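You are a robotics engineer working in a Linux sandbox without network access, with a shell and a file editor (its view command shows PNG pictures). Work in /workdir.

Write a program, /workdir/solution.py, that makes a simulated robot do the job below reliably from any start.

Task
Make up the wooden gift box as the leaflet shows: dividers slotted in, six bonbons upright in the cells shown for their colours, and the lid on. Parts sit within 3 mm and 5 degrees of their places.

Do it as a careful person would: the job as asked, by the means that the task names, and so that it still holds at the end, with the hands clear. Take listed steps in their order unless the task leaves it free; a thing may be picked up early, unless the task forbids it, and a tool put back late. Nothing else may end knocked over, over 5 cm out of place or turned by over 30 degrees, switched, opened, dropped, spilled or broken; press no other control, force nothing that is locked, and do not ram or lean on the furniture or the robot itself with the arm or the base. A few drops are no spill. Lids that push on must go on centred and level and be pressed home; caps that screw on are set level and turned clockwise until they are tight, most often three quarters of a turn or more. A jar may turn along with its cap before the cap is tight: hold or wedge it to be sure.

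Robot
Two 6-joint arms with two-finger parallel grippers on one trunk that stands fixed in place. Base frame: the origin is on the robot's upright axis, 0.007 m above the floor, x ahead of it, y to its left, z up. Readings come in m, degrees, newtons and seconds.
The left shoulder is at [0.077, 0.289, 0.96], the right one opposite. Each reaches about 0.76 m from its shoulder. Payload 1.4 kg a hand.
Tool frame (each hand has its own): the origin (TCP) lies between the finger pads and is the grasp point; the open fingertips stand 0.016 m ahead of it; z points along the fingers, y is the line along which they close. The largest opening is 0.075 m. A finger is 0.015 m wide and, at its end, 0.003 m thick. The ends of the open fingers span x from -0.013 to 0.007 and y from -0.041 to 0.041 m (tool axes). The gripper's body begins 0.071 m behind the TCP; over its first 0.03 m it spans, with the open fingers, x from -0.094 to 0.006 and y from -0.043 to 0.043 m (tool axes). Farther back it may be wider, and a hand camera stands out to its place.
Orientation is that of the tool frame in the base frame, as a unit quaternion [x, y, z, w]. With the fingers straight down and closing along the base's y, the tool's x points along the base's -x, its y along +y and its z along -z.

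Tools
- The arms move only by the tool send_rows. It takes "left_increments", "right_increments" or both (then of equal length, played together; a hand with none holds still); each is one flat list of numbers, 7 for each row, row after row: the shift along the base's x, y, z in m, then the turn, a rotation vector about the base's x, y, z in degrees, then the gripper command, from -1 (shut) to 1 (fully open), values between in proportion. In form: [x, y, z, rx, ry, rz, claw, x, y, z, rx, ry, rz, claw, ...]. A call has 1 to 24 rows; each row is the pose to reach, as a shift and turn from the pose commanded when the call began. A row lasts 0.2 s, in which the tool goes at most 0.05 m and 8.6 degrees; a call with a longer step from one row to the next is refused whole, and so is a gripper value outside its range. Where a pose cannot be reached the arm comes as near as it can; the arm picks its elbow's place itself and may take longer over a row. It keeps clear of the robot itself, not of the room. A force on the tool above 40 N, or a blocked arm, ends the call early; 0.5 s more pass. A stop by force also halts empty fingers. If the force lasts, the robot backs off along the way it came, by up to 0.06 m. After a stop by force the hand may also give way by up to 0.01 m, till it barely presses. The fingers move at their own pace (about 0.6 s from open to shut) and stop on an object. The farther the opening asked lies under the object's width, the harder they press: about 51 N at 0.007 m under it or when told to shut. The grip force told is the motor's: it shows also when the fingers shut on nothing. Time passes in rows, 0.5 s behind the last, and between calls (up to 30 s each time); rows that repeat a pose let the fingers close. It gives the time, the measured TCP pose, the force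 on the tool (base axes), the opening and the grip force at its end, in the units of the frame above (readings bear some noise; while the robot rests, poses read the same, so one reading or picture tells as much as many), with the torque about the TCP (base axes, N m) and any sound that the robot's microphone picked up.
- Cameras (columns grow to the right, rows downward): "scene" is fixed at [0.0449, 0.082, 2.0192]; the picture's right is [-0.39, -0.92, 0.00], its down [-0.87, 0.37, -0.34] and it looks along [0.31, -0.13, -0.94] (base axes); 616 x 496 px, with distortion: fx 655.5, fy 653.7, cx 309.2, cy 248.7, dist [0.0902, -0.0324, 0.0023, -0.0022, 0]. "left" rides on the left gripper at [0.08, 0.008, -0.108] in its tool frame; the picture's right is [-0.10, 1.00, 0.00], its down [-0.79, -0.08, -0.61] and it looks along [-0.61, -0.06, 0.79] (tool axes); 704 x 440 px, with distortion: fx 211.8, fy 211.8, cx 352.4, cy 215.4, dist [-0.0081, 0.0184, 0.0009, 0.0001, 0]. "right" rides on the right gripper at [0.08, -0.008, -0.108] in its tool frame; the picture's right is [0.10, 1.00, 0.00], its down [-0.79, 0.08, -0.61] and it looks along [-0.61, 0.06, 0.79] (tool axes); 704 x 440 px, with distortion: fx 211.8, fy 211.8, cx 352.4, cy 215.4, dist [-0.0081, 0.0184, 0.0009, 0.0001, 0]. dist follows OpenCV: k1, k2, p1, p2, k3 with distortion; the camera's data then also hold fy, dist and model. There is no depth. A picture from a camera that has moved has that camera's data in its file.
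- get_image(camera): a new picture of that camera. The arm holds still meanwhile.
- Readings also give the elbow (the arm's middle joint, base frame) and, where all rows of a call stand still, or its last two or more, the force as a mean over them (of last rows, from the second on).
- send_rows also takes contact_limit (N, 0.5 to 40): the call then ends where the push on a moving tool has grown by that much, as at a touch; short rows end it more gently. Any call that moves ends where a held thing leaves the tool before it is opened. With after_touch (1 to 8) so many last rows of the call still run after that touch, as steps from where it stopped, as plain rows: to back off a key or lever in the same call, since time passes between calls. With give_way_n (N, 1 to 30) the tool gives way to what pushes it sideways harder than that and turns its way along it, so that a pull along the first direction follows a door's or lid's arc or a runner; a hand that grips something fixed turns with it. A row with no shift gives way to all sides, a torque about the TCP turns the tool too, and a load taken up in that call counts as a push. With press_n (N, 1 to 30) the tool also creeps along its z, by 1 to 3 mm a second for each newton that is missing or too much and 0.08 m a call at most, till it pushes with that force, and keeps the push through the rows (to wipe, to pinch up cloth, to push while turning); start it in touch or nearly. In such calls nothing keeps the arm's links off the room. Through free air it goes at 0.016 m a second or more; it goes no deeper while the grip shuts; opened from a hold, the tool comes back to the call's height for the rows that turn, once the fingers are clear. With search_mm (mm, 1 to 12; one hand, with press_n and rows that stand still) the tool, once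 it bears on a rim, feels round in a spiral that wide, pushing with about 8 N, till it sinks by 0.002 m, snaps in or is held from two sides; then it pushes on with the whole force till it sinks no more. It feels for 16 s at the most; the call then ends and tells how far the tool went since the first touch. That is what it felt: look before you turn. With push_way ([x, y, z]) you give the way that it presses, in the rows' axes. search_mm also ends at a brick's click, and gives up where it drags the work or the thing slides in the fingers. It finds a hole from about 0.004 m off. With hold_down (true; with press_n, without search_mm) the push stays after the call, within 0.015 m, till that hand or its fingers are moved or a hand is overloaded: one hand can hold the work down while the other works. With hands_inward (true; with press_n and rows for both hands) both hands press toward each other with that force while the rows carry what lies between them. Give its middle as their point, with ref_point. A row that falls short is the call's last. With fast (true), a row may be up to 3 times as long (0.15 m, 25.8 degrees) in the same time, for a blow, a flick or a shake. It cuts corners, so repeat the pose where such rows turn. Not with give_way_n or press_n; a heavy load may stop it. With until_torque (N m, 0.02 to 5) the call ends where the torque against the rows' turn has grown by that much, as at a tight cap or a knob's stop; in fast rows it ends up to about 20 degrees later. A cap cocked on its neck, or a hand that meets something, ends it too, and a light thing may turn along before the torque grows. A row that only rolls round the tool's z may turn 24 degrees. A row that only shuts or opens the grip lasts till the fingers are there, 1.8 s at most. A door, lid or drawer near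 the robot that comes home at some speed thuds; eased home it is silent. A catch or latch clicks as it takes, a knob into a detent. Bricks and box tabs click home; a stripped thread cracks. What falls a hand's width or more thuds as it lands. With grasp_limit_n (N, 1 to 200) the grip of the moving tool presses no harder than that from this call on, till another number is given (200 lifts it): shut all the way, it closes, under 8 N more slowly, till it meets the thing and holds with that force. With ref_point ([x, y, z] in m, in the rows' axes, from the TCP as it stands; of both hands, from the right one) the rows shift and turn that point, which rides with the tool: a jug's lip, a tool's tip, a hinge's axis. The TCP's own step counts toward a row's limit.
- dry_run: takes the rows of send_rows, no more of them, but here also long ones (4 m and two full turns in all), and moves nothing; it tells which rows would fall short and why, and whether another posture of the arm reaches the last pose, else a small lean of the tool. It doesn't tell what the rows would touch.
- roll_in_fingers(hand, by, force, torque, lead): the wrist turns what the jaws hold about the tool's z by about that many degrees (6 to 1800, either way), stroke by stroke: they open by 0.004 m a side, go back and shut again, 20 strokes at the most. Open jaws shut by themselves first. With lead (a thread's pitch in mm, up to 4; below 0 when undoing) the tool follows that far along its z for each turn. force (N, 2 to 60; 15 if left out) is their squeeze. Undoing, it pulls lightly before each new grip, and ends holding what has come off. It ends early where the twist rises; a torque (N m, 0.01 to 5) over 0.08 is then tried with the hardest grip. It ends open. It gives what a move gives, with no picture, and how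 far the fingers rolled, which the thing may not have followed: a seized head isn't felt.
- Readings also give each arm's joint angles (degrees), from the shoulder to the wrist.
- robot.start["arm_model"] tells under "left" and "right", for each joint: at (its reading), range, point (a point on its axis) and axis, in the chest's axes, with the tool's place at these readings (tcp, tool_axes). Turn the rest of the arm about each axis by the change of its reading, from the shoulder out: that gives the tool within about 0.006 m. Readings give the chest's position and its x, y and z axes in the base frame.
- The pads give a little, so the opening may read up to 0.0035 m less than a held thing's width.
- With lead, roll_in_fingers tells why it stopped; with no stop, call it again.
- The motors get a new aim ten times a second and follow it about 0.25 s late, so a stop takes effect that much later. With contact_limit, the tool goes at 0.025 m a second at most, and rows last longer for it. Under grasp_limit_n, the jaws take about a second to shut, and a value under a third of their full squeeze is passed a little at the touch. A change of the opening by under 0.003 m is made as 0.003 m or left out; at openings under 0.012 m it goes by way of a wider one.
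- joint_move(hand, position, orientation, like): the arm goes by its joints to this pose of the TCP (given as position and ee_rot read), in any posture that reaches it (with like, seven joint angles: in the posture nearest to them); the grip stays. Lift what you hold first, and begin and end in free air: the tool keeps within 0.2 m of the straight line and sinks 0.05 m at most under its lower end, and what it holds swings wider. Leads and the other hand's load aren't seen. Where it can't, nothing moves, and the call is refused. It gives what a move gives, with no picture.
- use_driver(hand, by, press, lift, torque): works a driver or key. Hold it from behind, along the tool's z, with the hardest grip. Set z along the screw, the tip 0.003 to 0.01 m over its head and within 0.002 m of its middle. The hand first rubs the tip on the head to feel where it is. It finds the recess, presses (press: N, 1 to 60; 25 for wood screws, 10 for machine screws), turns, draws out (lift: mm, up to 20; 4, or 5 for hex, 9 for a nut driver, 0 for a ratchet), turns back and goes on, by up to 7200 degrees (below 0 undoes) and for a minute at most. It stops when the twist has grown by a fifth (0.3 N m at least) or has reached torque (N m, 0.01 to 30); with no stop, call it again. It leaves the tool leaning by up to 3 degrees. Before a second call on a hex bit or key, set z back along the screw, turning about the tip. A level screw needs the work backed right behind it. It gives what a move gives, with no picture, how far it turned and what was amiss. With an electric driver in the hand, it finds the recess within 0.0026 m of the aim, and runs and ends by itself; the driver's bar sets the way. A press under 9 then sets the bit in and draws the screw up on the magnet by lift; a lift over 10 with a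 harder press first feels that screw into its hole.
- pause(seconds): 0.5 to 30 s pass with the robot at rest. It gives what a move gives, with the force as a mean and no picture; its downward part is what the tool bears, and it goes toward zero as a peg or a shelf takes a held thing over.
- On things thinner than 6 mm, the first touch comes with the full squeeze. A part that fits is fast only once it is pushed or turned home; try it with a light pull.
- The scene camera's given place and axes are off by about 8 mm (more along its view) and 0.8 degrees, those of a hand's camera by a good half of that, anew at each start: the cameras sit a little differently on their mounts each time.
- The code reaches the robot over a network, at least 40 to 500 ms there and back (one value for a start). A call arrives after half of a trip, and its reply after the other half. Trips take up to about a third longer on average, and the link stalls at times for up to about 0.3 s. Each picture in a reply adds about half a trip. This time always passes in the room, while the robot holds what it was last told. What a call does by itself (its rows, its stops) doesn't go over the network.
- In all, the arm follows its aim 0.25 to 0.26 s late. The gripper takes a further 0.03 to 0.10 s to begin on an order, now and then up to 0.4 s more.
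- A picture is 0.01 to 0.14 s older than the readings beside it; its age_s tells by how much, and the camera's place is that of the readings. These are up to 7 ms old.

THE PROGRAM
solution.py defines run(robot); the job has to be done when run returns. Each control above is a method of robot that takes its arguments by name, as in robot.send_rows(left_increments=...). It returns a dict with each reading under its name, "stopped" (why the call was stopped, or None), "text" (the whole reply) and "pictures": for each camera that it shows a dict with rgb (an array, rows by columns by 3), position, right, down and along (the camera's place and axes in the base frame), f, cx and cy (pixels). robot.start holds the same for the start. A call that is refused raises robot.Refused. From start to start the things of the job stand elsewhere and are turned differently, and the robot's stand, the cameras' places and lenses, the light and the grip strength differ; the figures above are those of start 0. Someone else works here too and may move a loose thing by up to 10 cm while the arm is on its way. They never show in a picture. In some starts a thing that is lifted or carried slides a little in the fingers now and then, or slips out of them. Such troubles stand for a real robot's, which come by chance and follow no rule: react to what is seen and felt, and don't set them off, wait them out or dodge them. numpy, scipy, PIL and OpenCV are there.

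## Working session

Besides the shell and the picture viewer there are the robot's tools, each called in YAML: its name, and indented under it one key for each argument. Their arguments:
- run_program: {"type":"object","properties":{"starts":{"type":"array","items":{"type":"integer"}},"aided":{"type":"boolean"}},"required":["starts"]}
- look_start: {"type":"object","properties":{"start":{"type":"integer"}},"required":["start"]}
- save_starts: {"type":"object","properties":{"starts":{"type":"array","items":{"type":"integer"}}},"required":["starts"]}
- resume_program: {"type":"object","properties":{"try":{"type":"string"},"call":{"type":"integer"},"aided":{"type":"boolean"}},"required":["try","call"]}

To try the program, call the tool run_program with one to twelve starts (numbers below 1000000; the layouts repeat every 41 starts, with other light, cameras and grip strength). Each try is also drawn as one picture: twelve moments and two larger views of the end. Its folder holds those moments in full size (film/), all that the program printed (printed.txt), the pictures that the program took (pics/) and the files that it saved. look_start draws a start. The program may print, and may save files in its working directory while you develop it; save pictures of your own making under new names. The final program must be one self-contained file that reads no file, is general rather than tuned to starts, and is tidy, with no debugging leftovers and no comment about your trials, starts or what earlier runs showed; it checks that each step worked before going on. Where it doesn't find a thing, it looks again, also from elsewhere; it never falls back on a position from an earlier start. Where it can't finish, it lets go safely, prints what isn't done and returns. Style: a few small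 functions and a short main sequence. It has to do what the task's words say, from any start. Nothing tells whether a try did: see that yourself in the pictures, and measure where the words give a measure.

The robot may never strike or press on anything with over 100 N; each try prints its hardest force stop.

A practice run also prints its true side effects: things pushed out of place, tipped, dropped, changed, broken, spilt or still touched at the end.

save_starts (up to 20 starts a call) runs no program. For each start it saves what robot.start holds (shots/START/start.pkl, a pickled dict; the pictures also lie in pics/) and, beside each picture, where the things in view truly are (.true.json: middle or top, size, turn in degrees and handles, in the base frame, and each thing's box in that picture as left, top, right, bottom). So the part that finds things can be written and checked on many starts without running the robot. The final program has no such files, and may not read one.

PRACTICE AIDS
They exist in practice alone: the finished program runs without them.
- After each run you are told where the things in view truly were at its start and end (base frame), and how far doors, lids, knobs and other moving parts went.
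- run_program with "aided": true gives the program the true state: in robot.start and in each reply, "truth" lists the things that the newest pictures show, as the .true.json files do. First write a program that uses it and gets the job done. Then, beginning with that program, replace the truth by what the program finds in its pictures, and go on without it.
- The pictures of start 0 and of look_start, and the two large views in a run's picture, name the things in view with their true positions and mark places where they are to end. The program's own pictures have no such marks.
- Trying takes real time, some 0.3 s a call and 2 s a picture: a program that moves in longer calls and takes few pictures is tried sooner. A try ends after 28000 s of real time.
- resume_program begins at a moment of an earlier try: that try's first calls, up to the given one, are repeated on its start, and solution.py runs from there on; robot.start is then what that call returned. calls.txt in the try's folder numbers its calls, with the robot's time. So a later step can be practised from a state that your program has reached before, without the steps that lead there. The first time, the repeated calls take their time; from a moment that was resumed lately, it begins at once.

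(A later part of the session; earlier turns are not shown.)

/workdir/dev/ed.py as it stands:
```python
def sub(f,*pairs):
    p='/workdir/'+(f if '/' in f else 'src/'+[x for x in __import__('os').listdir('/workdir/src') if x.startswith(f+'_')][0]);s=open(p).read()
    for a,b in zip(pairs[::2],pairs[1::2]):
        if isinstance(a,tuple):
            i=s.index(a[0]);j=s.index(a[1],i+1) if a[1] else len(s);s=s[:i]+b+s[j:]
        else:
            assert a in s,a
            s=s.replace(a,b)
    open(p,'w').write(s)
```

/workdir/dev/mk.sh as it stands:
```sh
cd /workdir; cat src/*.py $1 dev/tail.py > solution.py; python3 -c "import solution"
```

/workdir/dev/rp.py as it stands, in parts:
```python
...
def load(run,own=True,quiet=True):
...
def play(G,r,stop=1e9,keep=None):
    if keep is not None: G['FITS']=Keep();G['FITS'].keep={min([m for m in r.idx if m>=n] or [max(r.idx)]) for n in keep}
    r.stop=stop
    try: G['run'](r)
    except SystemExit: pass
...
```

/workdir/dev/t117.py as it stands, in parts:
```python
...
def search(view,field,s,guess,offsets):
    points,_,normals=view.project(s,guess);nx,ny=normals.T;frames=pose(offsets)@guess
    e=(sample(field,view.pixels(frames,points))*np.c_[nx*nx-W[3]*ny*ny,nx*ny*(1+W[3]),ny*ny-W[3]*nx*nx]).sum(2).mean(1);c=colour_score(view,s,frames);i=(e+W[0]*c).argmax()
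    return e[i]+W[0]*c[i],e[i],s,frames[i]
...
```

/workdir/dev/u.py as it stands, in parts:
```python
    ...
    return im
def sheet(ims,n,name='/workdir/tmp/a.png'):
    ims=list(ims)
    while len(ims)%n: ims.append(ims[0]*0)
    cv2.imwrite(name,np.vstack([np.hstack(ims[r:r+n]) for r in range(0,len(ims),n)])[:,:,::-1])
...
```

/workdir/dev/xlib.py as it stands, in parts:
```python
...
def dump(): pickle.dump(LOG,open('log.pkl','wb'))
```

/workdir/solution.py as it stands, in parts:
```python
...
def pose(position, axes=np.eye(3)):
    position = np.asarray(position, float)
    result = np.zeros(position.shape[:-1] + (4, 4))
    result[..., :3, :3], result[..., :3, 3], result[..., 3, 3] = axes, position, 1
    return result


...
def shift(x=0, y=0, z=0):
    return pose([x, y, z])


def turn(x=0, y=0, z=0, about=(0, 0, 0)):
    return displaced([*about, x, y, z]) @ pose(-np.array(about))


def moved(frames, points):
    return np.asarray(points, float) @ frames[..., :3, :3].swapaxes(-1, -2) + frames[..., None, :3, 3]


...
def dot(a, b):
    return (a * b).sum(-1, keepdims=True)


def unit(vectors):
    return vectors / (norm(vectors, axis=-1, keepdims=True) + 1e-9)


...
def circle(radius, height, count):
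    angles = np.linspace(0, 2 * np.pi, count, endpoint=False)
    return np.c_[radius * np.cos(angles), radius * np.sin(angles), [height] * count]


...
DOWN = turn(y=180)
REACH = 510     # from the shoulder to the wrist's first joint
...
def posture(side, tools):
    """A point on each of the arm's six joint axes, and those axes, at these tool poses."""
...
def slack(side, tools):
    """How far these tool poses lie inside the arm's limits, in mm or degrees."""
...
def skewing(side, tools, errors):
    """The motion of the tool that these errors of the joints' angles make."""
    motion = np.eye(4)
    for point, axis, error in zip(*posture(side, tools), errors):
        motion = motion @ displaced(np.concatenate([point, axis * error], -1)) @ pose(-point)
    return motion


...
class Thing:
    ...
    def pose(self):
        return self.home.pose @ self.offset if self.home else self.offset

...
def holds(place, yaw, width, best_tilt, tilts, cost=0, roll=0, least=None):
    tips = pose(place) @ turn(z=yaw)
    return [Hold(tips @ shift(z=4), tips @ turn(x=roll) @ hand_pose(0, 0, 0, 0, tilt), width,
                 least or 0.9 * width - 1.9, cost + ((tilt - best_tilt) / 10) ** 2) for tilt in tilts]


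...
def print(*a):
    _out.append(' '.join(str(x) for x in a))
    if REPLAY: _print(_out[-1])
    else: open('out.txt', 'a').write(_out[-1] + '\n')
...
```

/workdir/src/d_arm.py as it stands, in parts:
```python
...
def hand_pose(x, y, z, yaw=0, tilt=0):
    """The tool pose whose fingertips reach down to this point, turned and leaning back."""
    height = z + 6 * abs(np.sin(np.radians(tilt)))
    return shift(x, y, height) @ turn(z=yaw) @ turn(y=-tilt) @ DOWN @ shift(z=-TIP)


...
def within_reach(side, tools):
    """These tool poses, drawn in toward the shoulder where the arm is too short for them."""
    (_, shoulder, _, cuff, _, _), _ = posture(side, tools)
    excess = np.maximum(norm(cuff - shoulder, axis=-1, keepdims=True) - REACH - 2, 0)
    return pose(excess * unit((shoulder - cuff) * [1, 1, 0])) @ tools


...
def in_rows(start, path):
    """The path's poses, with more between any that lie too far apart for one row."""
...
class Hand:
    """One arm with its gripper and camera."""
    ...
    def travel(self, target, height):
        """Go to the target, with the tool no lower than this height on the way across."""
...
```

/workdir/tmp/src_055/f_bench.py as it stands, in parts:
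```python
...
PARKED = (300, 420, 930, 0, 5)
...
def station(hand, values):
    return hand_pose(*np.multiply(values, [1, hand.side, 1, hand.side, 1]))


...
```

```bash
cd /workdir; cat dev/x5.py; grep -h -o "the arm would meet[^;]*" runs/0[3-6]*/out.txt | sort | uniq -c; grep -l "would meet" runs/0[3-6]*/out.txt; ls runs/*/*.pkl 2>/dev/null | grep -v "log\|rec" | head
```

```text
import re
def run(robot):
    h = Hand(robot, "left", 1)
    for y in (50, 150, 250, 300, 350, 400):
        res = []
        for tilt, z in ((0, 750), (0, 810), (10, 750), (10, 810), (20, 750), (20, 810)):
            P = hand_pose(0, y, z, 0, tilt); cx = moved(P, [(80, 0, -108)])[0, 0]; xs = np.arange(220, 90, -10)
            some = np.array([shift(x - cx) @ P for x in xs])
            turns = Rotation.from_matrix((some @ inv(h.command))[:, :3, :3]).as_rotvec(degrees=True)
            rows = np.c_[(some - h.command)[:, :3, 3] / 1000, turns, [1] * len(some)]
            t = robot.dry_run(left_increments=rows.ravel().tolist())["text"]
            m = re.search(r'rows? (\d+)', t); res.append(int(xs[int(m.group(1)) - 1]) if m else None)
        print(' ', y, res)
        if y == 300: print(' ', t[:300])
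      1 the arm would meet the other arm
   2524 the arm would meet the robot's body
runs/044_start217/out.txt
runs/046_start238/out.txt
runs/050_start258/out.txt
runs/051_start262/out.txt
runs/054_start279/out.txt
runs/062_start308/out.txt
```

```bash
cd /workdir; ls runs/062_start308 | head -20; sed -n 1,60p dev/tail.py; cat dev/w.py
```

```text
calls.txt
film
film.png
log.pkl
out.txt
pics
printed.txt
solution.py


# ---- development only
import pickle as _pk, traceback as _tb, time as _time
np.set_printoptions(precision=1, suppress=True, linewidth=200)
REPLAY = False; _print = print; _out = []
def print(*a):
    _out.append(' '.join(str(x) for x in a))
    if REPLAY: _print(_out[-1])
    else: open('out.txt', 'a').write(_out[-1] + '\n')
class _Rec:
    def __init__(s, r): s.r = r; s.start = r.start; s.Refused = r.Refused; s.log = []; s.n = 0; s.truth = {}; s.t = 0
    def _do(s, name, kw):
        o = getattr(s.r, name)(**kw); s.n += 1
        c = dict(o)
        if c.get('pictures'): c['pictures'] = {k: {a: b for a, b in p.items() if a != 'rgb'} for k, p in c['pictures'].items()}
        s.log.append((name, kw, c)); s.t = o.get('t', s.t)
        if name == 'get_image': s.truth = o.get('truth', [])
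        else:
            s.last = o; t = o['text']
            if o['stopped'] or 'reach' in t or 'sound' in t or 'heard' in t or 'thud' in t or 'click' in t: print('   #%d TEXT' % s.n, [l for l in t.split('\n') if not l.startswith(('left_', 'right_', 'chest', 't:'))])
        return o
    def send_rows(s, **kw): return s._do('send_rows', kw)
    def get_image(s, **kw): return s._do('get_image', kw)
    def pause(s, **kw): return s._do('pause', kw)
_run = run
def run(robot):
    global REC
    REC = _Rec(robot); t0 = _time.process_time()
    try: _run(REC)
    except Exception: print(_tb.format_exc())
    print('END calls', REC.n, 'pics', sum(l[0] == 'get_image' for l in REC.log), 't', REC.t, 'cpu %.0f' % (_time.process_time() - t0))
    _print('\n'.join(l[-160:] for l in _out if l[:1] != ' ')[-120:])
    if not REPLAY: _pk.dump((robot.start, REC.log), open('log.pkl', 'wb'))
def _tp(t): return pose(np.array(t['centre']) * 1e3) @ turn(z=t['yaw'])
def _true(name, near):
    c = [t for t in REC.truth if name in t['name'] and (name != 'box' or t['name'] == 'wooden gift box')]
    return min(c, key=lambda t: norm(_tp(t)[:3, 3] - near[:3, 3])) if c else None
def _wrap(name, before=None, after=None):
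    if name not in globals(): return
    f = globals()[name]
    def g(*a, **k):
        if before: before(*a, **k)
        r = f(*a, **k)
        if after: after(r, *a, **k)
        return r
    globals()[name] = g
_Q = {}
def _inbox(bench, thing, frame, seat=None):
    b, p = _true('box', bench.box.pose), _true(thing.name, frame)
    if not (b and p): return ''
    B = _tp(b) @ shift(z=-20); B = B @ turn(z=180 * round(heading(inv(B) @ bench.box.pose) / 180))
    h = 12.5 if thing.soft else 14 if thing.name == 'lid' else 9
    return 'T%s %s' % (moved(inv(B @ (_Q['seat'] if seat is None else seat)), [_tp(p)[:3, 3]])[0] - [0, 0, h], p['tilt'])
def _obs(r, bench, hand, goal, *a, **k):
    f = hand.tool @ hand.grasp
    q = lambda t: '%.2f' % max([x[1] for x in _Q.get(id(t.shape), [(0, 0)])])
    F = np.array(REC.last[hand.name + '_wrist_force']).round().astype(int)
    if hand.held and goal is bench.box:
        print('  #%d' % REC.n, offsets_of(inv(goal.pose @ _Q['seat']) @ f), _inbox(bench, hand.held, f), 'q', q(goal), q(hand.held), 'slid', offsets_of(inv(hand.hold.spot) @ hand.hold.tool @ hand.grasp @ hand.hold.spot)[[0, 2, 4]], 'F%d' % F[2], 'w%.1f' % hand.opening)
import pickle,glob,sys
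s,log=pickle.load(open(glob.glob(f'/workdir/runs/*{sys.argv[1]}/log.pkl')[0],'rb'))
for i in range(int(sys.argv[2]),min(len(log),int(sys.argv[3]))+1):
    name,kw,o=log[i-1]
    for n in('left','right'):
        if n+'_increments' in kw: print(i,len(kw[n+'_increments'])//7,'claw %.1f'%((kw[n+'_increments'][-1]+1)*37.5),kw.get('grasp_limit_n',''),'w %.1f'%(o[n+'_gripper_width']*1e3),'g',o[n+'_grip_force'],'F',o[n+'_wrist_force'],'z %.1f'%(o[n+'_position'][2]*1e3))
```

```bash
cd /workdir; cat > dev/t140.py <<'E'
import pickle,glob,sys
sys.path.insert(0,'/workdir')
from solution import *
import builtins
for r in ['044_start217','046_start238','050_start258','051_start262','054_start279','062_start308']:
    try: s,log=pickle.load(open(f'/workdir/runs/{r}/log.pkl','rb'))
    except Exception as e: builtins.print(r,e); continue
    seen=[]
    for i,(name,kw,o) in enumerate(log):
        if "would meet the robot's body" in o['text']:
            n='left' if 'left_increments' in kw else 'right'
            P=pose(np.array(o[n+'_position'])*1e3, Rotation.from_quat(o[n+'_ee_rot']).as_matrix())
            pts,_=posture(1 if n=='left' else -1,P)
            cam=moved(P,[(80,0,-108)])[0]
            if any(norm(cam-c)<4 for c in seen): continue
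            seen.append(cam)
            if len(seen)<7: builtins.print(r,i+1,n,'tcp',P[:3,3],'cam',cam,'wrist',pts[4],'cuff',pts[3],'ypr',Rotation.from_matrix((P@DOWN)[:3,:3]).as_euler('ZYX',degrees=True), 'slack %.1f'%slack(1 if n=='left' else -1,P))
E
python3 dev/t140.py
```

```text
044_start217 73 left tcp [214.7 249.  818.3] cam [282.4 312.7 915.4] wrist [189.7 243.2 988.3] cuff [ 189.6  243.3 1062.3] ypr [-141.2   -7.1    3.8] slack -5.3
046_start238 251 left tcp [311.  123.7 819.1] cam [189.1 175.3 842.5] wrist [236.6 159.5 969.9] cuff [ 197.5  190.7 1024.4] ypr [-21.  -43.4  -2.3] slack -2.9
046_start238 1771 left tcp [312.7 124.2 819.5] cam [189.5 171.8 844.4] wrist [239.5 158.8 971.1] cuff [ 200.7  189.3 1026.2] ypr [-18.4 -42.7  -3.4] slack -2.5
046_start238 2273 left tcp [313.5 124.7 820.1] cam [189.4 168.7 847. ] wrist [241.7 157.1 972.8] cuff [ 203.6  187.  1028.8] ypr [-16.5 -41.9  -3.7] slack -2.6
046_start238 2676 left tcp [315.  125.1 819.4] cam [189.7 163.3 849.6] wrist [246.1 154.9 974. ] cuff [ 209.2  183.7 1031.3] ypr [-13.1 -40.4  -4.6] slack -2.3
046_start238 2733 left tcp [315.5 126.6 818.9] cam [189.3 159.  851.9] wrist [248.9 153.8 975. ] cuff [ 213.   181.5 1033.5] ypr [-10.1 -39.1  -5.2] slack -2.7
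050_start258 672 left tcp [236.6  -7.2 771.7] cam [264.1  92.6 857.4] wrist [225.5  -6.7 943.2] cuff [ 218.2    6.8 1015.6] ypr [-109.2  -13.7    3.7] slack 64.6
050_start258 683 left tcp [229.1  -7.8 792.3] cam [255.5  86.2 884.7] wrist [216.5 -18.7 963.4] cuff [ 211.3   -8.2 1036.4] ypr [-108.9  -10.     2.9] slack 56.3
050_start258 701 left tcp [235.9  -6.6 789.8] cam [265.5  76.5 891.2] wrist [216.  -31.8 958.6] cuff [ 213.2  -25.9 1032.4] ypr [-113.1   -4.4    2.9] slack 51.2
051_start262 339 left tcp [302.4 161.3 825.9] cam [187.4 227.2 848. ] wrist [229.6 203.2 975.8] cuff [ 184.9  228.7 1029.1] ypr [-29.7 -44.   -0.1] slack -4.6
054_start279 346 left tcp [257.9 118.9 772.4] cam [338.4 180.5 860.7] wrist [236.2 139.1 941.7] cuff [ 231.3  143.6 1015.4] ypr [-152.9  -11.6    9.7] slack 3.2
054_start279 348 left tcp [257.8 119.6 788. ] cam [338.3 181.2 876.3] wrist [236.1 139.8 957.3] cuff [ 231.2  144.3 1031. ] ypr [-152.9  -11.6    9.7] slack 3.1
062_start308 450 left tcp [281.6 205.3 813.4] cam [187.7 120.7 859.1] wrist [246.4 161.3 975.8] cuff [ 241.4  165.  1049.5] ypr [ 38.2 -33.5   4.4] slack -4.3
062_start308 459 left tcp [288.1 184.6 801.5] cam [183.7 121.6 858. ] wrist [257.3 156.  968.1] cuff [ 247.2  163.4 1041.1] ypr [ 27.7 -28.5   3.8] slack -8.0
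062_start308 468 left tcp [288.7 184.4 800.1] cam [187.6 116.7 857.2] wrist [260.5 153.8 966.9] cuff [ 252.2  159.8 1040.1] ypr [ 30.  -28.2   4.3] slack -4.4
062_start308 497 left tcp [287.2 184.3 801.9] cam [195.1 100.8 852.9] wrist [257.3 144.8 966.5] cuff [ 254.1  147.2 1040.4] ypr [ 38.5 -31.1   4.2] slack 3.1
```

```bash
cd /workdir; head -12 runs/062_start308/out.txt | cut -c1-250; cat src/a_geom.py
```

```text
 SURVEY #22 table 726.9 [array([ 0.6,  0. ,  0.2, -4.5,  0.7,  0.3]), array([-0.8,  0.7,  0.1, -5. ,  0.7,  5. ])] missing []
 PICK #22 long divider left at [334.9 329.4 738.9] tilt 20 yaw 4 to yaw 36 roll 0
  #26 long divider [ 0.5 -2.4 24.6 -0.6 -0.3  0.1] q 1.00 F [ 0 -1  1] z 12.8
  #29 long divider [-1.8 -0.   0.3  0.   0.   0.5] q 0.98 F [2 0 0] z 12.7
  #31 long divider [-0.5  0.3  0.6  0.1  0.1  0.3] q 0.98 F [-1  0  2] z 12.5
  #35 [ 1.1 -2.  50.5 -0.8 -0.1 -0.9] T[ 1. -2. 52.] 1 q 0.99 0.99 slid [ 0.5  0.1 -0.2] F0 w2.0
  #37 [-0.3 -0.  50.1  0.2  0.1 -0.4] T[-0.  0. 51.] 1 q 0.99 1.00 slid [ 0.5  0.1 -0.2] F2 w2.0
  #39 [ 0.6  0.1 42.8  0.3 -3.9 -0.3] T[-0.  0. 44.] 4 q 0.98 0.96 slid [ 0.5  0.1 -0.2] F0 w2.0
  #41 [ 0.1 -0.6 34.9  0.1 -4.2 -0.1] T[-0.6 -0.8 36. ] 4 q 0.99 0.96 slid [ 0.5  0.1 -0.2] F-1 w2.0
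  #44 [ 0.8 -0.3 25.1  0.3 -4.1 -0.1] T[ 0.  0. 26.] 4 q 0.99 0.92 slid [ 0.5  0.1 -0.2] F0 w2.0
  #47 [ 0.5  0.  -0.2  0.2 -0.3 -0.2] T[0.6 0.8 1. ] 1 q 1.00 0.97 slid [ 0.5  0.1 -0.2] F3 w2.0
  #51 box [48.6 -1.4 49.  -0.5 19.  -0.1] q 0.98 F [-2  1  0] z 0.3
"""Make up the bonbon gift box: dividers in, six bonbons in their cells, lid on.

Lengths are in mm, angles in degrees, and a pose is a 4 x 4 matrix. The arms' readings are too
rough for these fits, so each part is steered by the hand's camera: the outlines of the part, of
the box and of the fingers are fitted to its pictures.
"""
from collections import namedtuple
from contextlib import suppress
from copy import copy
from functools import cached_property, partial
from itertools import product
from operator import itemgetter

import cv2
import numpy as np
from numpy.linalg import inv, norm
from scipy.optimize import least_squares
from scipy.spatial.transform import Rotation


class Trouble(Exception):
    """A step did not go as planned, but may be tried again."""


class Impossible(Exception):
    """The job cannot be finished."""


# ------------------------------------------------------------------------------------- poses

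UP = np.array([0.0, 0, 1])


def pose(position, axes=np.eye(3)):
    position = np.asarray(position, float)
    result = np.zeros(position.shape[:-1] + (4, 4))
    result[..., :3, :3], result[..., :3, 3], result[..., 3, 3] = axes, position, 1
    return result


def displaced(offsets):
    """The poses for rows of three shifts and a rotation vector."""
    offsets = np.array(offsets, float)
    return pose(offsets[..., :3], Rotation.from_rotvec(offsets[..., 3:], degrees=True).as_matrix())


def offsets_of(frame):
    return np.r_[frame[:3, 3], Rotation.from_matrix(frame[:3, :3]).as_rotvec(degrees=True)]


def shift(x=0, y=0, z=0):
    return pose([x, y, z])


def turn(x=0, y=0, z=0, about=(0, 0, 0)):
    return displaced([*about, x, y, z]) @ pose(-np.array(about))


def moved(frames, points):
    return np.asarray(points, float) @ frames[..., :3, :3].swapaxes(-1, -2) + frames[..., None, :3, 3]


def heading(frame):
    return np.degrees(np.arctan2(-frame[0, 1], frame[1, 1]))


def lean(frame):
    return np.degrees(np.arccos(np.clip(frame[2, 2], -1, 1)))


def levelled(frame):
    return pose(frame[:3, 3]) @ turn(z=heading(frame))


def grounded(frame, points):
    return shift(z=-moved(frame, points)[:, 2].min()) @ frame


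def facing_axes(eye):
    """Two directions across the line of sight, and the one toward the eye."""
    return np.vstack([np.linalg.svd([eye])[2][1:], unit(eye)])


def wrapped(angle):
    return (angle + 180) % 360 - 180


def dot(a, b):
    return (a * b).sum(-1, keepdims=True)


def unit(vectors):
    return vectors / (norm(vectors, axis=-1, keepdims=True) + 1e-9)


def grid(*ranges):
    return np.stack(np.meshgrid(*ranges, indexing="ij"), -1).reshape(-1, len(ranges)).astype(float)
```

```bash
cd /workdir; cat > dev/t141.py <<'E'
import pickle,glob,sys,re,time
sys.path.insert(0,'/workdir')
from solution import *
from builtins import print
e=np.array([ 0.6,  0. ,  0.2, -4.5,  0.7,  0.3])
hold, = holds((0, 0, 8), 180, 28.4, 0, [38])
def rd(side,path,e):
    a=path
    for _ in range(4): a=inv(skewing(side,a,e))@path
    return a
for x,y,a in ((304,184,-135),(306,187,-135),(301,185,-140),(302,184,-132)):
    T=shift(x,y,727)@turn(z=a)@hold.tool
    for dz in (0,45,70):
        P=shift(z=dz)@T; R=rd(1,P,e)
        print(x,y,a,dz,moved(P,[(80,0,-108)])[0],moved(R,[(80,0,-108)])[0],'%.1f %.1f'%(slack(1,P),slack(1,R)))
E=[]
for f in glob.glob('/workdir/runs/0[56]*/out.txt'):
    l=open(f).readline()
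    m=re.findall(r'array\(\[([^\]]*)\]',l)
    if len(m)==2: E+= [[float(v) for v in s.split(',')] for s in m]
E=np.array(E); print(len(E),E.mean(0),E.std(0))
s,log=pickle.load(open('/workdir/runs/062_start308/log.pkl','rb'))
for i in (449,450,452,453,459,461,506):
    name,kw,o=log[i-1]; n='left'
    P=pose(np.array(o[n+'_position'])*1e3, Rotation.from_quat(o[n+'_ee_rot']).as_matrix())
    print(i,P[:3,3],moved(P,[(80,0,-108)])[0],len(kw.get('left_increments',[]))//7, np.array(kw.get('left_increments',[0]*7)[-7:])*[1e3,1e3,1e3,1,1,1,1])
print(log[505][2]['text'])
E
python3 dev/t141.py
```

```text
304 184 -135 0 [205.4  85.4 787.2] [192.4  91.8 788.9] 13.4 0.4
304 184 -135 45 [205.4  85.4 832.2] [192.3  91.9 834. ] 13.4 0.3
304 184 -135 70 [205.4  85.4 857.2] [192.3  91.9 859.1] 13.4 0.3
306 187 -135 0 [207.4  88.4 787.2] [194.3  94.6 788.9] 15.4 2.3
306 187 -135 45 [207.4  88.4 832.2] [194.2  94.7 834. ] 15.4 2.2
306 187 -135 70 [207.4  88.4 857.2] [194.2  94.8 859.1] 15.4 2.2
301 185 -140 0 [194.2  95.4 787.2] [181.3 101.9 788.9] 2.2 -10.7
301 185 -140 45 [194.2  95.4 832.2] [181.2 102.  834. ] 2.2 -10.8
301 185 -140 70 [194.2  95.4 857.2] [181.2 102.  859.1] 2.2 -6.9
302 184 -132 0 [208.7  80.4 787.2] [195.7  86.8 788.9] 16.7 3.7
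302 184 -132 45 [208.7  80.4 832.2] [195.7  86.9 834. ] 16.7 3.7
302 184 -132 70 [208.7  80.4 857.2] [195.6  86.9 859.1] 16.7 3.6
122 [ 0.   0.7  0.3 -0.4 -0.1 -0.3] [1.3 0.6 0.7 2.1 1.4 2.2]
449 [279.1 267.8 855.3] [178.8 213.6 926.5] 13 [  -2.9 -138.5  -94.7    9.2  -19.    27.5    0.2]
450 [281.6 205.3 813.4] [187.7 120.7 859.1] 13 [  3.5 -82.5 -72.   10.5 -11.2  16.2   0.2]
452 [281.6 205.3 813.3] [187.7 120.7 859. ] 9 [ -2.3 -21.8 -34.6   2.7  -2.4   3.7   0.2]
453 [281.5 204.8 812.5] [188.  119.5 857.9] 19 [ -1.5 -13.9 -33.3   1.8  -1.5   2.4   0.2]
459 [288.1 184.6 801.5] [183.7 121.6 858. ] 12 [-16.    1.6 -22.4   7.8 -11.4  11.6   0.2]
461 [288.1 184.6 801.5] [183.9 121.5 858.3] 7 [ -9.3  -0.2 -24.6   4.9  -6.4   7.5   0.2]
506 [287.4 188.1 810.4] [195.5  99.6 852.7] 14 [-18.9   1.2 -20.3  10.9 -12.6  17.3   0.2]
t: 1097.9
left_position: [0.2874, 0.1881, 0.8104]
left_ee_rot: [-0.323, 0.896, 0.158, 0.261]
left_wrist_force: [2.3, 0.2, 4.2]
left_moment: [-0.47, 0.66, 0.16]
left_gripper_width: 0.0444
left_grip_force: 0.1
left_joint angles: [40.2, 11.8, 0.0, 135.4, 33.6, 125.5, 80.1]
left_elbow: [0.1171, 0.2519, 1.2179]
right_position: [0.2811, -0.4137, 0.951]
right_ee_rot: [-0.05, 0.999, 0.007, 0.009]
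right_wrist_force: [-0.2, -0.3, 0.1]
right_moment: [0.0, -0.02, -0.03]
right_gripper_width: 0.0466
right_grip_force: 0.1
right_joint angles: [-23.1, 2.9, 0.0, 108.1, 68.4, 88.9, -28.8]
right_elbow: [0.091, -0.3129, 1.2239]
left joints allow a turn about the tool's z of: [0.0, -30.0]
chest position: [-0.0, -0.0002, 0.9599]
chest axes: [[1.0, 0.0, 0.0], [0.0, 1.0, 0.0], [0.0, 0.0, 1.0]]
stops so far: 1, the hardest at 44 N
stopped in row 7 (left hand): the force on the tool passed its limit at 44 N (the readings are from after the stop) (hand on the robot's body); the commanded pose is now the measured one
```

```bash
cd /workdir; cat > dev/x11.py <<'E'
import re, pickle, time
def run(robot):
    robot = robot.r
    h = Hand(robot, "left", 1); o = Hand(robot, "right", -1)
    o.travel(station(o, PARKED), 900)
    rng = np.random.default_rng(0); res = []; t0 = time.time()
    while len(res) < 450:
        y, z, yaw, tilt = rng.uniform(-120, 380), rng.uniform(740, 830), rng.uniform(-170, 110), rng.uniform(-5, 42)
        P = hand_pose(0, y, z, yaw, tilt); cx = moved(P, [(80, 0, -108), (-94, 43, -85), (-94, -43, -85)])[:, 0].min()
        xs = np.arange(235, 139, -4)[:24]
        some = np.array([shift(x - cx) @ P for x in xs])
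        if slack(1, some[0]) < 3: continue
        turns = Rotation.from_matrix((some @ inv(h.command))[:, :3, :3]).as_rotvec(degrees=True)
        rows = np.c_[(some - h.command)[:, :3, 3] / 1000, turns, [1] * len(some)]
        try: t = robot.dry_run(left_increments=rows.ravel().tolist())["text"]
        except robot.Refused as e: t = 'REF ' + str(e)
        res.append(((y, z, yaw, tilt), some, t))
    pickle.dump(res, open('probe.pkl', 'wb'))
E
sh dev/mk.sh dev/x11.py
```

```text
(no output)
```

run_program:
  starts: [308]
  aided: true

```text
start 308: the program ran to its end; ended at 55 s after 451 calls; force stops 0; side effects: none; picture: runs/063_start308/film.png
truly, at the start (base frame, m): wooden gift box middle [0.372, 0.094, 0.752], turned 37.0 degrees; long divider middle [0.317, 0.327, 0.753], turned 3.0 degrees; short divider middle [0.319, 0.287, 0.753], turned 3.0 degrees; short divider middle [0.322, 0.247, 0.753], turned 3.0 degrees; brown bonbon middle [0.235, -0.054, 0.749], turned 90.0 degrees; purple bonbon middle [0.293, -0.055, 0.749], turned 90.0 degrees; green bonbon middle [0.292, -0.113, 0.749], turned 90.0 degrees; orange bonbon middle [0.351, -0.055, 0.749], turned 90.0 degrees; pink bonbon middle [0.35, -0.113, 0.749], turned 90.0 degrees; white bonbon middle [0.408, -0.113, 0.749], turned 90.0 degrees; gift box lid middle [0.5, 0.276, 0.747], turned -90.0 degrees; slat rack middle [0.319, 0.287, 0.741], turned -87.0 degrees; yellow bonbon middle [0.234, -0.112, 0.749], turned 90.0 degrees; bonbon dish middle [0.322, -0.084, 0.736], turned -90.0 degrees; blue bonbon middle [0.409, -0.055, 0.749], turned 90.0 degrees; gift box leaflet middle [0.696, 0.056, 0.865], turned -83.0 degrees
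truly, at the end (base frame, m): wooden gift box middle [0.372, 0.094, 0.752], turned 37.0 degrees; long divider middle [0.317, 0.327, 0.753], turned 3.0 degrees; short divider middle [0.319, 0.287, 0.753], turned 3.0 degrees; short divider middle [0.322, 0.247, 0.753], turned 3.0 degrees; brown bonbon middle [0.235, -0.054, 0.749], turned 90.0 degrees; purple bonbon middle [0.293, -0.055, 0.749], turned 90.0 degrees; green bonbon middle [0.292, -0.113, 0.749], turned 90.0 degrees; orange bonbon middle [0.351, -0.055, 0.749], turned 90.0 degrees; pink bonbon middle [0.35, -0.113, 0.749], turned 90.0 degrees; white bonbon middle [0.408, -0.113, 0.749], turned 90.0 degrees; gift box lid middle [0.5, 0.276, 0.747], turned -90.0 degrees; slat rack middle [0.319, 0.287, 0.741], turned -87.0 degrees; blue bonbon middle [0.409, -0.055, 0.749], turned 90.0 degrees; bonbon dish middle [0.322, -0.084, 0.736], turned -90.0 degrees; yellow bonbon middle [0.234, -0.112, 0.749], turned 90.0 degrees; gift box leaflet middle [0.696, 0.056, 0.865], turned -83.0 degrees
END calls 0 pics 0 t 0 cpu 1
```

```bash
cd /workdir; cat > dev/t142.py <<'E'
import pickle,glob,sys,re,time,collections
sys.path.insert(0,'/workdir')
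from solution import *
from builtins import print
res=pickle.load(open('/workdir/runs/063_start308/probe.pkl','rb'))
print(res[0][2][:700]); print(res[1][2][:700])
c=collections.Counter(); D=[]
for p,some,t in res:
    m=re.search(r'rows? (\d+)[^:]*: ([^;(]*)',t)
    c[m.group(2) if m else t[:40]]+=1
    if m and 'body' in m.group(2):
        i=int(m.group(1))-1; D.append((p,some[i],i))
    elif not m: D.append((p,some[-1],99))
print(c)
pickle.dump(D,open('/workdir/tmp/body.pkl','wb'))
import matplotlib; matplotlib.use('Agg'); import matplotlib.pyplot as plt
f,a=plt.subplots(2,3,figsize=(16,9))
for p,T,i in D:
    pts=moved(T,[(80,0,-108),(-94,43,-85),(-94,-43,-85)]); k=pts[:,0].argmin(); q=pts[k]; r=min(k,1)
    col='g' if i==99 else 'r' if i==0 else 'b'
    a[r,0].plot(q[1],q[0],col+'.'); a[r,1].plot(q[2],q[0],col+'.'); a[r,2].plot(p[2],q[0],col+'.')
plt.savefig('/workdir/tmp/a.png',dpi=70)
E
python3 dev/t142.py
```

```text
every row is in reach
left hand would fall short: row 18, 19, 20, 21, 22, 23, 24 (row 18: the arm would meet the robot's body; short by 0.003 m and 0.0 degrees; no clear posture reaches the last pose from here)
Counter({"the arm would meet the robot's body": 317, 'every row is in reach': 133})Traceback (most recent call last):
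  File "/workdir/dev/t142.py", line 16, in <module>
    import matplotlib; matplotlib.use('Agg'); import matplotlib.pyplot as plt
    ^^^^^^^^^^^^^^^^^
ModuleNotFoundError: No module named 'matplotlib'
```

```bash
cd /workdir; cat > dev/t143.py <<'E'
import pickle,glob,sys,re,time,collections
sys.path.insert(0,'/workdir')
from solution import *
from builtins import print
D=pickle.load(open('/workdir/tmp/body.pkl','rb'))
im=np.full((800,1500,3),255,np.uint8)
def pl(r,c,x,x0,x1,y,col): cv2.circle(im,(int(c*500+20+460*(x-x0)/(x1-x0)),int(r*400+380-360*(y-135)/105)),3,col,-1)
R=[(-220,480),(750,1000),(-180,120)]
for r in range(2):
  for c in range(3):
    for y in range(140,241,10): cv2.line(im,(c*500+20,int(r*400+380-360*(y-135)/105)),(c*500+480,int(r*400+380-360*(y-135)/105)),(220,220,220)); cv2.putText(im,str(y),(c*500,int(r*400+380-360*(y-135)/105)),0,.35,(0,0,0))
    for x in range(-200,1001,50):
      if R[c][0]<=x<=R[c][1]: cv2.putText(im,str(x),(int(c*500+10+460*(x-R[c][0])/(R[c][1]-R[c][0])),r*400+395),0,.35,(0,0,0))
for p,T,i in D:
    pts=moved(T,[(80,0,-108),(-94,43,-85),(-94,-43,-85)]); k=pts[:,0].argmin(); q=pts[k]; r=min(k,1)
    col=(0,160,0) if i==99 else (0,0,255) if i==0 else (255,0,0)
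    pl(r,0,q[1],*R[0],q[0],col); pl(r,1,q[2],*R[1],q[0],col); pl(r,2,p[2],*R[2],q[0],col)
cv2.imwrite('/workdir/tmp/a.png',im)
E
python3 dev/t143.py
```

```text
(no output)
```

View /workdir/tmp/a.png

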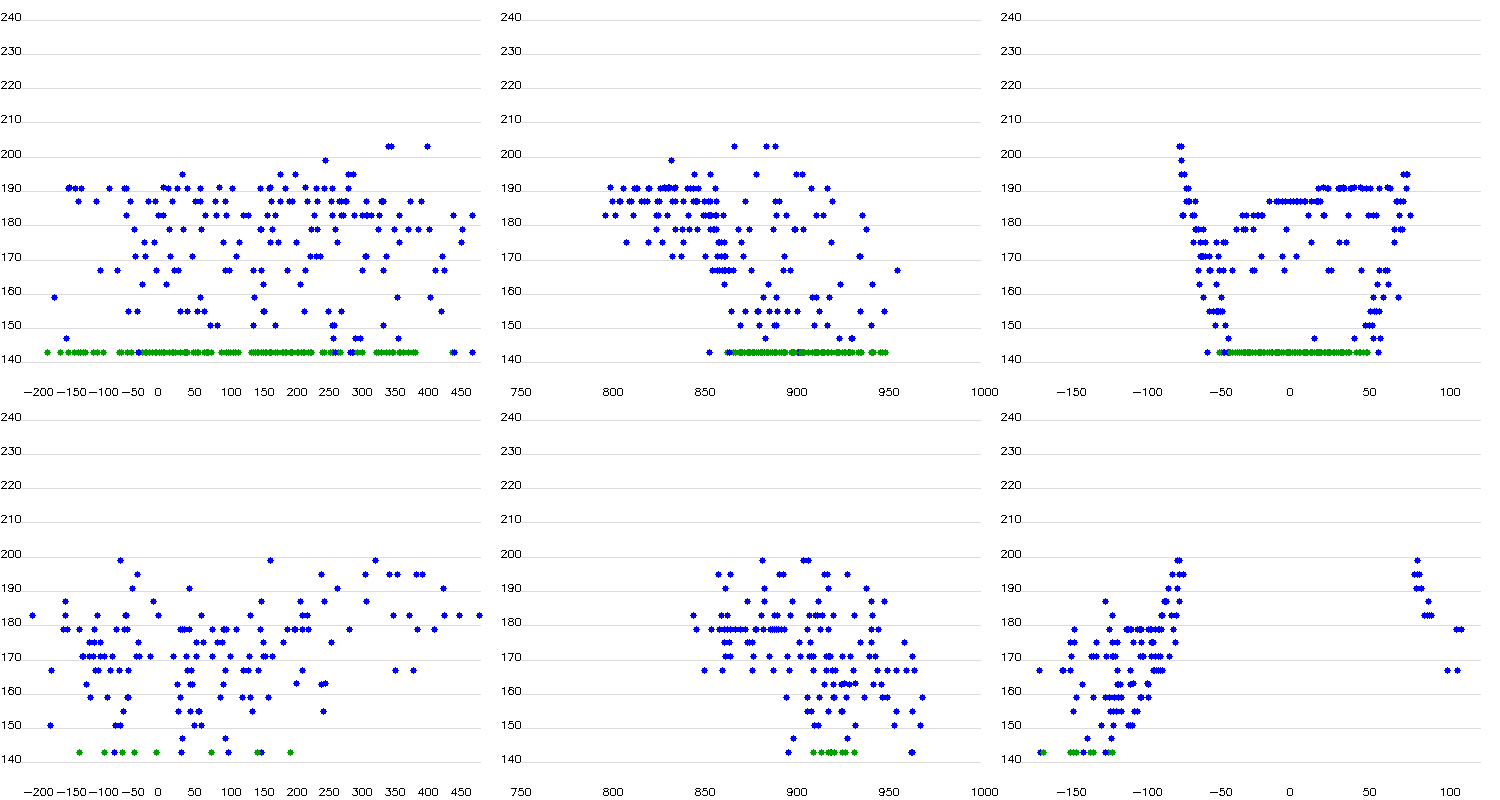

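```bash
cd /workdir; cat > dev/t144.py <<'E'
import pickle,glob,sys,re,time,collections
sys.path.insert(0,'/workdir')
from solution import *
from builtins import print
D=pickle.load(open('/workdir/tmp/body.pkl','rb'))
T=np.array([d[1] for d in D]); free=np.array([d[2]==99 for d in D]); P=np.array([d[0] for d in D])
cam=moved(T,[(80,0,-108)])[:,0]
other=~free&((cam[:,2]>868)|(cam[:,0]>193))
for lo in range(-170,110,15):
    m=other&(P[:,2]>=lo)&(P[:,2]<lo+15)
    if m.any(): print(lo,m.sum(),np.sort(T[m,0,3]).round()[-12:])
def sl(v):
    pts=moved(T,[(80,0,-108),(v[0],v[1],v[2]),(v[0],-v[1],v[2]),(v[3],v[4],v[5]),(v[3],-v[4],v[5])])
    return np.maximum(pts[...,0]-192,pts[...,2]-866).min(1)
f=lambda v: np.where(free,np.minimum(sl(v),0),sl(v)+3)
r=least_squares(f,[0,30,-30,-80,20,-90],loss='soft_l1',f_scale=3); print(r.x, np.percentile(sl(r.x)[~free],[0,5,25,50,75,90,95,98,100]))
for i in np.where(~free&(sl(r.x)>6))[0]: print(P[i],T[i,:3,3],sl(r.x)[i].round(),posture(1,T[i])[0][4])
E
python3 dev/t144.py; python3 - <<'E'
import glob,json
import numpy as np
m=[]
for f in glob.glob('/workdir/shots/*/pics/*scene.true.json'):
    d=json.load(open(f)); d=d if isinstance(d,list) else d.get('things',d)
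    m.append(min(t['centre'][0] for t in d))
print(np.sort(m)[:12])
E
```

```text
-170 2 [248. 253.]
-155 9 [198. 249. 253. 258. 262. 266. 271. 273. 274.]
-140 10 [199. 201. 202. 219. 227. 247. 264. 266. 266. 268.]
-125 28 [230. 233. 233. 235. 237. 237. 238. 247. 247. 253. 256. 256.]
-110 30 [230. 232. 232. 233. 238. 240. 241. 243. 244. 244. 250. 250.]
-95 36 [223. 223. 223. 223. 223. 223. 224. 224. 225. 228. 228. 229.]
-80 23 [220. 220. 221. 222. 223. 224. 227. 229. 232. 232. 232. 233.]
-65 17 [208. 212. 217. 217. 217. 219. 220. 220. 220. 223. 224. 226.]
-50 8 [203. 207. 209. 212. 216. 216. 219. 219.]
-20 1 [226.]
10 1 [246.]
25 1 [222.]
40 13 [204. 205. 206. 208. 208. 209. 210. 212. 214. 217. 219. 223.]
55 13 [204. 206. 207. 209. 215. 216. 218. 219. 219. 221. 225. 229.]
70 13 [215. 215. 218. 219. 220. 221. 223. 223. 225. 226. 228. 230.]
85 6 [220. 222. 223. 223. 224. 225.]
100 3 [216. 244. 251.]
[ -4.2  34.2 -28.3 -73.   36.3 -48. ] [-21.  -11.7  -6.3  -3.9  -1.    1.8   3.9   7.5  45.1]
[ 175.   802.7 -131.8    9.7] [227.3 177.  819.4] 10.0 [217.1 165.7 990.6]
[262.2 808.7 -15.6   3.2] [225.7 262.4 825. ] 27.0 [258.9 253.1 993.4]
[311.4 825.3  11.9  12.3] [246.  310.7 842.2] 45.0 [ 253.2  312.2 1013.9]
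[104.1 827.3 -78.5  22.9] [206.4 110.2 844.3] 6.0 [ 201.6  134.1 1014.5]
[358.4 812.7  38.2   8.9] [222.3 356.9 829.4] 9.0 [ 236.   367.6 1000.4]
[-109.2  829.2  -87.1   16.7] [ 206.6 -104.6  846.2] 9.0 [ 206.3  -98.9 1018. ]
[ -10.4  805.2 -119.3    2.4] [232.7  -9.8 821.4] 6.0 [214.7 -41.9 989.3]
[ 108.5  829.5 -124.4   24.9] [206.5 114.  846.6] 8.0 [ 223.5  138.9 1015.8]
[  80.9  783.9 -132.2   28.8] [218.7  86.6 800.8] 8.0 [246.7 117.5 967.6]
[0.228 0.229 0.234 0.249 0.263 0.273 0.282 0.289 0.292 0.296 0.307 0.308]
```

```bash
cd /workdir/dev; cp -r ../src ../tmp/src_062; PYTHONPATH=. python3 - <<'E'
from ed import sub
sub('d', '''    ahead, _, high = np.split(moved(tools, [(80, 0, -108)])[..., 0, :], 3, -1)
    off_body = np.maximum(ahead - 192, np.minimum(ahead - 140, high - 866))     # of the camera
''', '''    camera_and_back = moved(tools, [(80, 8 * side, -108), (-68, 26, -48), (-68, -26, -48)])
    ahead, _, high = np.moveaxis(camera_and_back, -1, 0)
    off_body = np.maximum(ahead - 189, np.minimum(ahead - 140, high - 866))
''',
'''    def send(self, rows, **limits):''', '''    def readings(self, tools, rounds=4):
        """What the arm reads with the tool at these poses."""
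        readings = tools
        for _ in range(rounds):
            readings = inv(skewing(self.side, readings, self.errors)) @ tools
        return readings

    def send(self, rows, **limits):''',
'''        aims = path = np.array(path)
        for _ in range(4):
            aims = inv(skewing(self.side, aims, self.errors)) @ path
        aims = list(in_rows(self.command, within_reach(self.side, pose(-self.sag) @ aims)))
''', '''        aims = within_reach(self.side, pose(-self.sag) @ self.readings(np.array(path)))
        aims = list(in_rows(self.command, aims))
''')
sub('e', '''    room = np.minimum(slack(hand.side, tools), slack(hand.side, shift(z=45) @ tools))
''', '''    readings = hand.readings(tools, 1)
    room = np.minimum(slack(hand.side, readings), slack(hand.side, shift(z=45) @ readings))
''')
E
cd ..; sh dev/mk.sh; cat dev/rp.py | head -50; grep -l "CARRY box" runs/062*/out.txt
```

```text
"""replay: python3 dev/rp.py RUN [own] [n n n ...] -> sheet of the fits in those calls"""
import sys,glob,pickle,json,os,cv2,numpy as np
def load(run,own=True,quiet=True):
    d=glob.glob(f'/workdir/runs/*{run}')[0];G={}
    src=open(d+'/solution.py').read() if own else ''.join(open(f).read() for f in sorted(glob.glob('/workdir/src/*.py'))+['/workdir/dev/tail.py'])
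    exec(compile(src,'sol','exec'),G);G['REPLAY']=True
    if quiet: G['_print']=lambda *a:0
    start,log=pickle.load(open(d+'/log.pkl','rb'));files=[f for f in sorted(glob.glob(d+'/pics/*.png'),key=lambda f:int(os.path.basename(f).split('_')[0])) if '/000_' not in f]
    idx={i+1:f for i,f in zip([i for i,l in enumerate(log) if l[0]=='get_image'],files)}
    class R:
        Refused=RuntimeError;n=0;stop=1e9
        def do(s,name,kw):
            if s.n>=min(len(log),s.stop) or log[s.n][0]!=name: raise SystemExit
            o=dict(log[s.n][2]);s.n+=1
            if name=='get_image': o['pictures']={k:{**p,'n':s.n,'rgb':cv2.imread(idx[s.n])[...,::-1].copy()} for k,p in o['pictures'].items()}
            return o
        def send_rows(s,**kw): return s.do('send_rows',kw)
        def get_image(s,**kw): return s.do('get_image',kw)
        def pause(s,**kw): return s.do('pause',kw)
    r=R();r.start=start;r.log=log;r.idx=idx;return G,r
class Keep(dict):
    def setdefault(s,k,v): return dict.setdefault(s,k,v) if k in s.keep else v
def play(G,r,stop=1e9,keep=None):
    if keep is not None: G['FITS']=Keep();G['FITS'].keep={min([m for m in r.idx if m>=n] or [max(r.idx)]) for n in keep}
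    r.stop=stop
    try: G['run'](r)
    except SystemExit: pass
def show(G,r,ns,k=2,box=(182,20,522,270),cols=2):
    ims=[]
    for n in ns:
        n=min([m for m in r.idx if m>=n] or [max(r.idx)])
        im=cv2.resize(cv2.imread(r.idx[n]),None,fx=k,fy=k,interpolation=cv2.INTER_CUBIC);txt=str(n)
        if n in G['FITS'] and not os.environ.get('RAW'):
            v,*F=G['FITS'][n];best={}
            for s,T,q in F:
                if q>best.get(id(s),(0,0,-1))[2]: best[id(s)]=(s,T,q)
            for (s,T,q),col in zip(best.values(),[(0,255,0),(255,0,255),(255,255,0),(0,255,255)]*9):
                txt+=' %.2f'%q
                try:
                    for u in v.project(s,T)[1]: cv2.circle(im,tuple(int(round(a)) for a in (u+.5)*k-.5),int(k>=3),col,-1)
                except Exception: pass
        im=im[int(box[1]*k):int(box[3]*k),int(box[0]*k):int(box[2]*k)].copy();cv2.putText(im,txt,(3,16),0,.55,(0,255,255),2);ims.append(im)
    while len(ims)%cols: ims.append(ims[0]*0)
    cv2.imwrite('/workdir/tmp/a.png',np.vstack([np.hstack(ims[i:i+cols]) for i in range(0,len(ims),cols)]))
if __name__=='__main__':
    G,r=load(sys.argv[1],not os.environ.get('NEW'),not os.environ.get('NEW'));ns=[int(a) for a in sys.argv[2:]]
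    if not os.environ.get('RAW'): play(G,r,max(ns)+4 if ns else 1e9,ns)
    if ns: show(G,r,ns,*eval(os.environ.get('V','()')))
runs/062_start300/out.txt
runs/062_start305/out.txt
```

```bash
cd /workdir; cat > dev/t145.py <<'E'
import pickle,glob,sys,re,time,collections
sys.path.insert(0,'/workdir')
from solution import *
from builtins import print
def parts(side,tools):
    (_, shoulder, elbow, cuff, _, _), (_, across, _, _, _, z) = posture(side, tools)
    down = unit(z - dot(z, across) * across)
    bend = np.arccos(np.clip(dot(unit(cuff - elbow), down), -1, 1))
    roll = np.arctan2(dot(tools[..., :3, 0], across), dot(tools[..., :3, 1], across))
    ahead, _, high = np.moveaxis(moved(tools, [(80, 8 * side, -108), (-68, 26, -48), (-68, -26, -48)]), -1, 0)
    off_body = np.maximum(ahead - 189, np.minimum(ahead - 140, high - 866))
    return np.concatenate([REACH - norm(cuff - shoulder, axis=-1, keepdims=True), off_body, 99 - np.degrees(bend), 112 - abs(np.degrees(roll))], -1)
ok=[];bad=collections.defaultdict(list)
for f in sorted(glob.glob('/workdir/runs/0[56]*/log.pkl')):
    s,log=pickle.load(open(f,'rb'))
    for name,kw,o in log:
        if name!='send_rows': continue
        n='left' if 'left_increments' in kw else 'right'
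        P=pose(np.array(o[n+'_position'])*1e3, Rotation.from_quat(o[n+'_ee_rot']).as_matrix())
        p=parts(1 if n=='left' else -1,P)
        m=re.search(r'out of reach[^(]*\(row \d+: ([^;]*)',o['text'])
        (bad[m.group(1)] if m else ok).append(p)
ok=np.array(ok); print(len(ok)); print(np.percentile(ok,[0,.01,.1,.5,1,2],axis=0))
for k,v in bad.items():
    v=np.array(v); print(k,len(v),collections.Counter(v.argmin(1).tolist()),np.percentile(v.min(1),[0,10,50,90,100]))
E
timeout 500 python3 dev/t145.py
cat > dev/t146.py <<'E'
import sys,time; sys.path.insert(0,'/workdir/dev')
from rp import *
for own in (True,False):
    G,r=load(sys.argv[1],own,False)
    f=G['make_room']
    def g(b):
        t=time.time()
        try: f(b)
        finally: print('room',time.time()-t)
    G['make_room']=g
    play(G,r,23)
E
timeout 500 python3 dev/t146.py 062_start305 | cut -c1-200
```

```text
31683
[[ -4.9  -4.1   2.8  -6.6  -1.9  -3.3]
 [ -3.5   2.2   7.2  -1.7   1.5   2.4]
 [ -1.3   9.8  18.3  10.2   6.8   6.6]
 [  7.9  16.2  43.1  47.8  13.7  13.1]
 [ 10.7  22.3  66.4  71.   16.7  17.2]
 [ 15.3  27.2 107.2 104.9  18.3  21.2]]
the arm would meet the robot's body 32 Counter({1: 25, 3: 7}) [-7.9 -7.5 -5.6  2.   2.3]
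the arm would meet the other arm 1 Counter({1: 1}) [-6.1 -6.1 -6.1 -6.1 -6.1]
joint 4 at its end (1 is at the shoulder) 1 Counter({4: 1}) [-1.9 -1.9 -1.9 -1.9 -1.9]
the arm can't take that pose from this posture 3 Counter({0: 2, 4: 1}) [-4.9 -2.   9.6 43.5 52. ]
 SURVEY #22 table 728.6 [array([-1. ,  0.9, -0.2, -2.9, -0.2,  0.5]), array([-1.2,  1.8, -1. ,  1.4, -0.7, -0.7])] missing []
 CARRY box [616 -10 137] [ 460  -20 -165]
 PICK #22 box left at [616.3 -10.9 728.9] tilt 40 yaw -42 to yaw -42 roll 0
room 6.867209434509277
 SURVEY #22 table 728.6 [array([-1. ,  0.9, -0.2, -2.9, -0.2,  0.5]), array([-1.2,  1.8, -1. ,  1.4, -0.7, -0.7])] missing []
 CARRY box [616 -10 137] [ 460  -20 -165]
 PICK #22 box left at [616.3 -10.9 728.9] tilt 40 yaw -42 to yaw -42 roll 0
room 8.9350004196167
```

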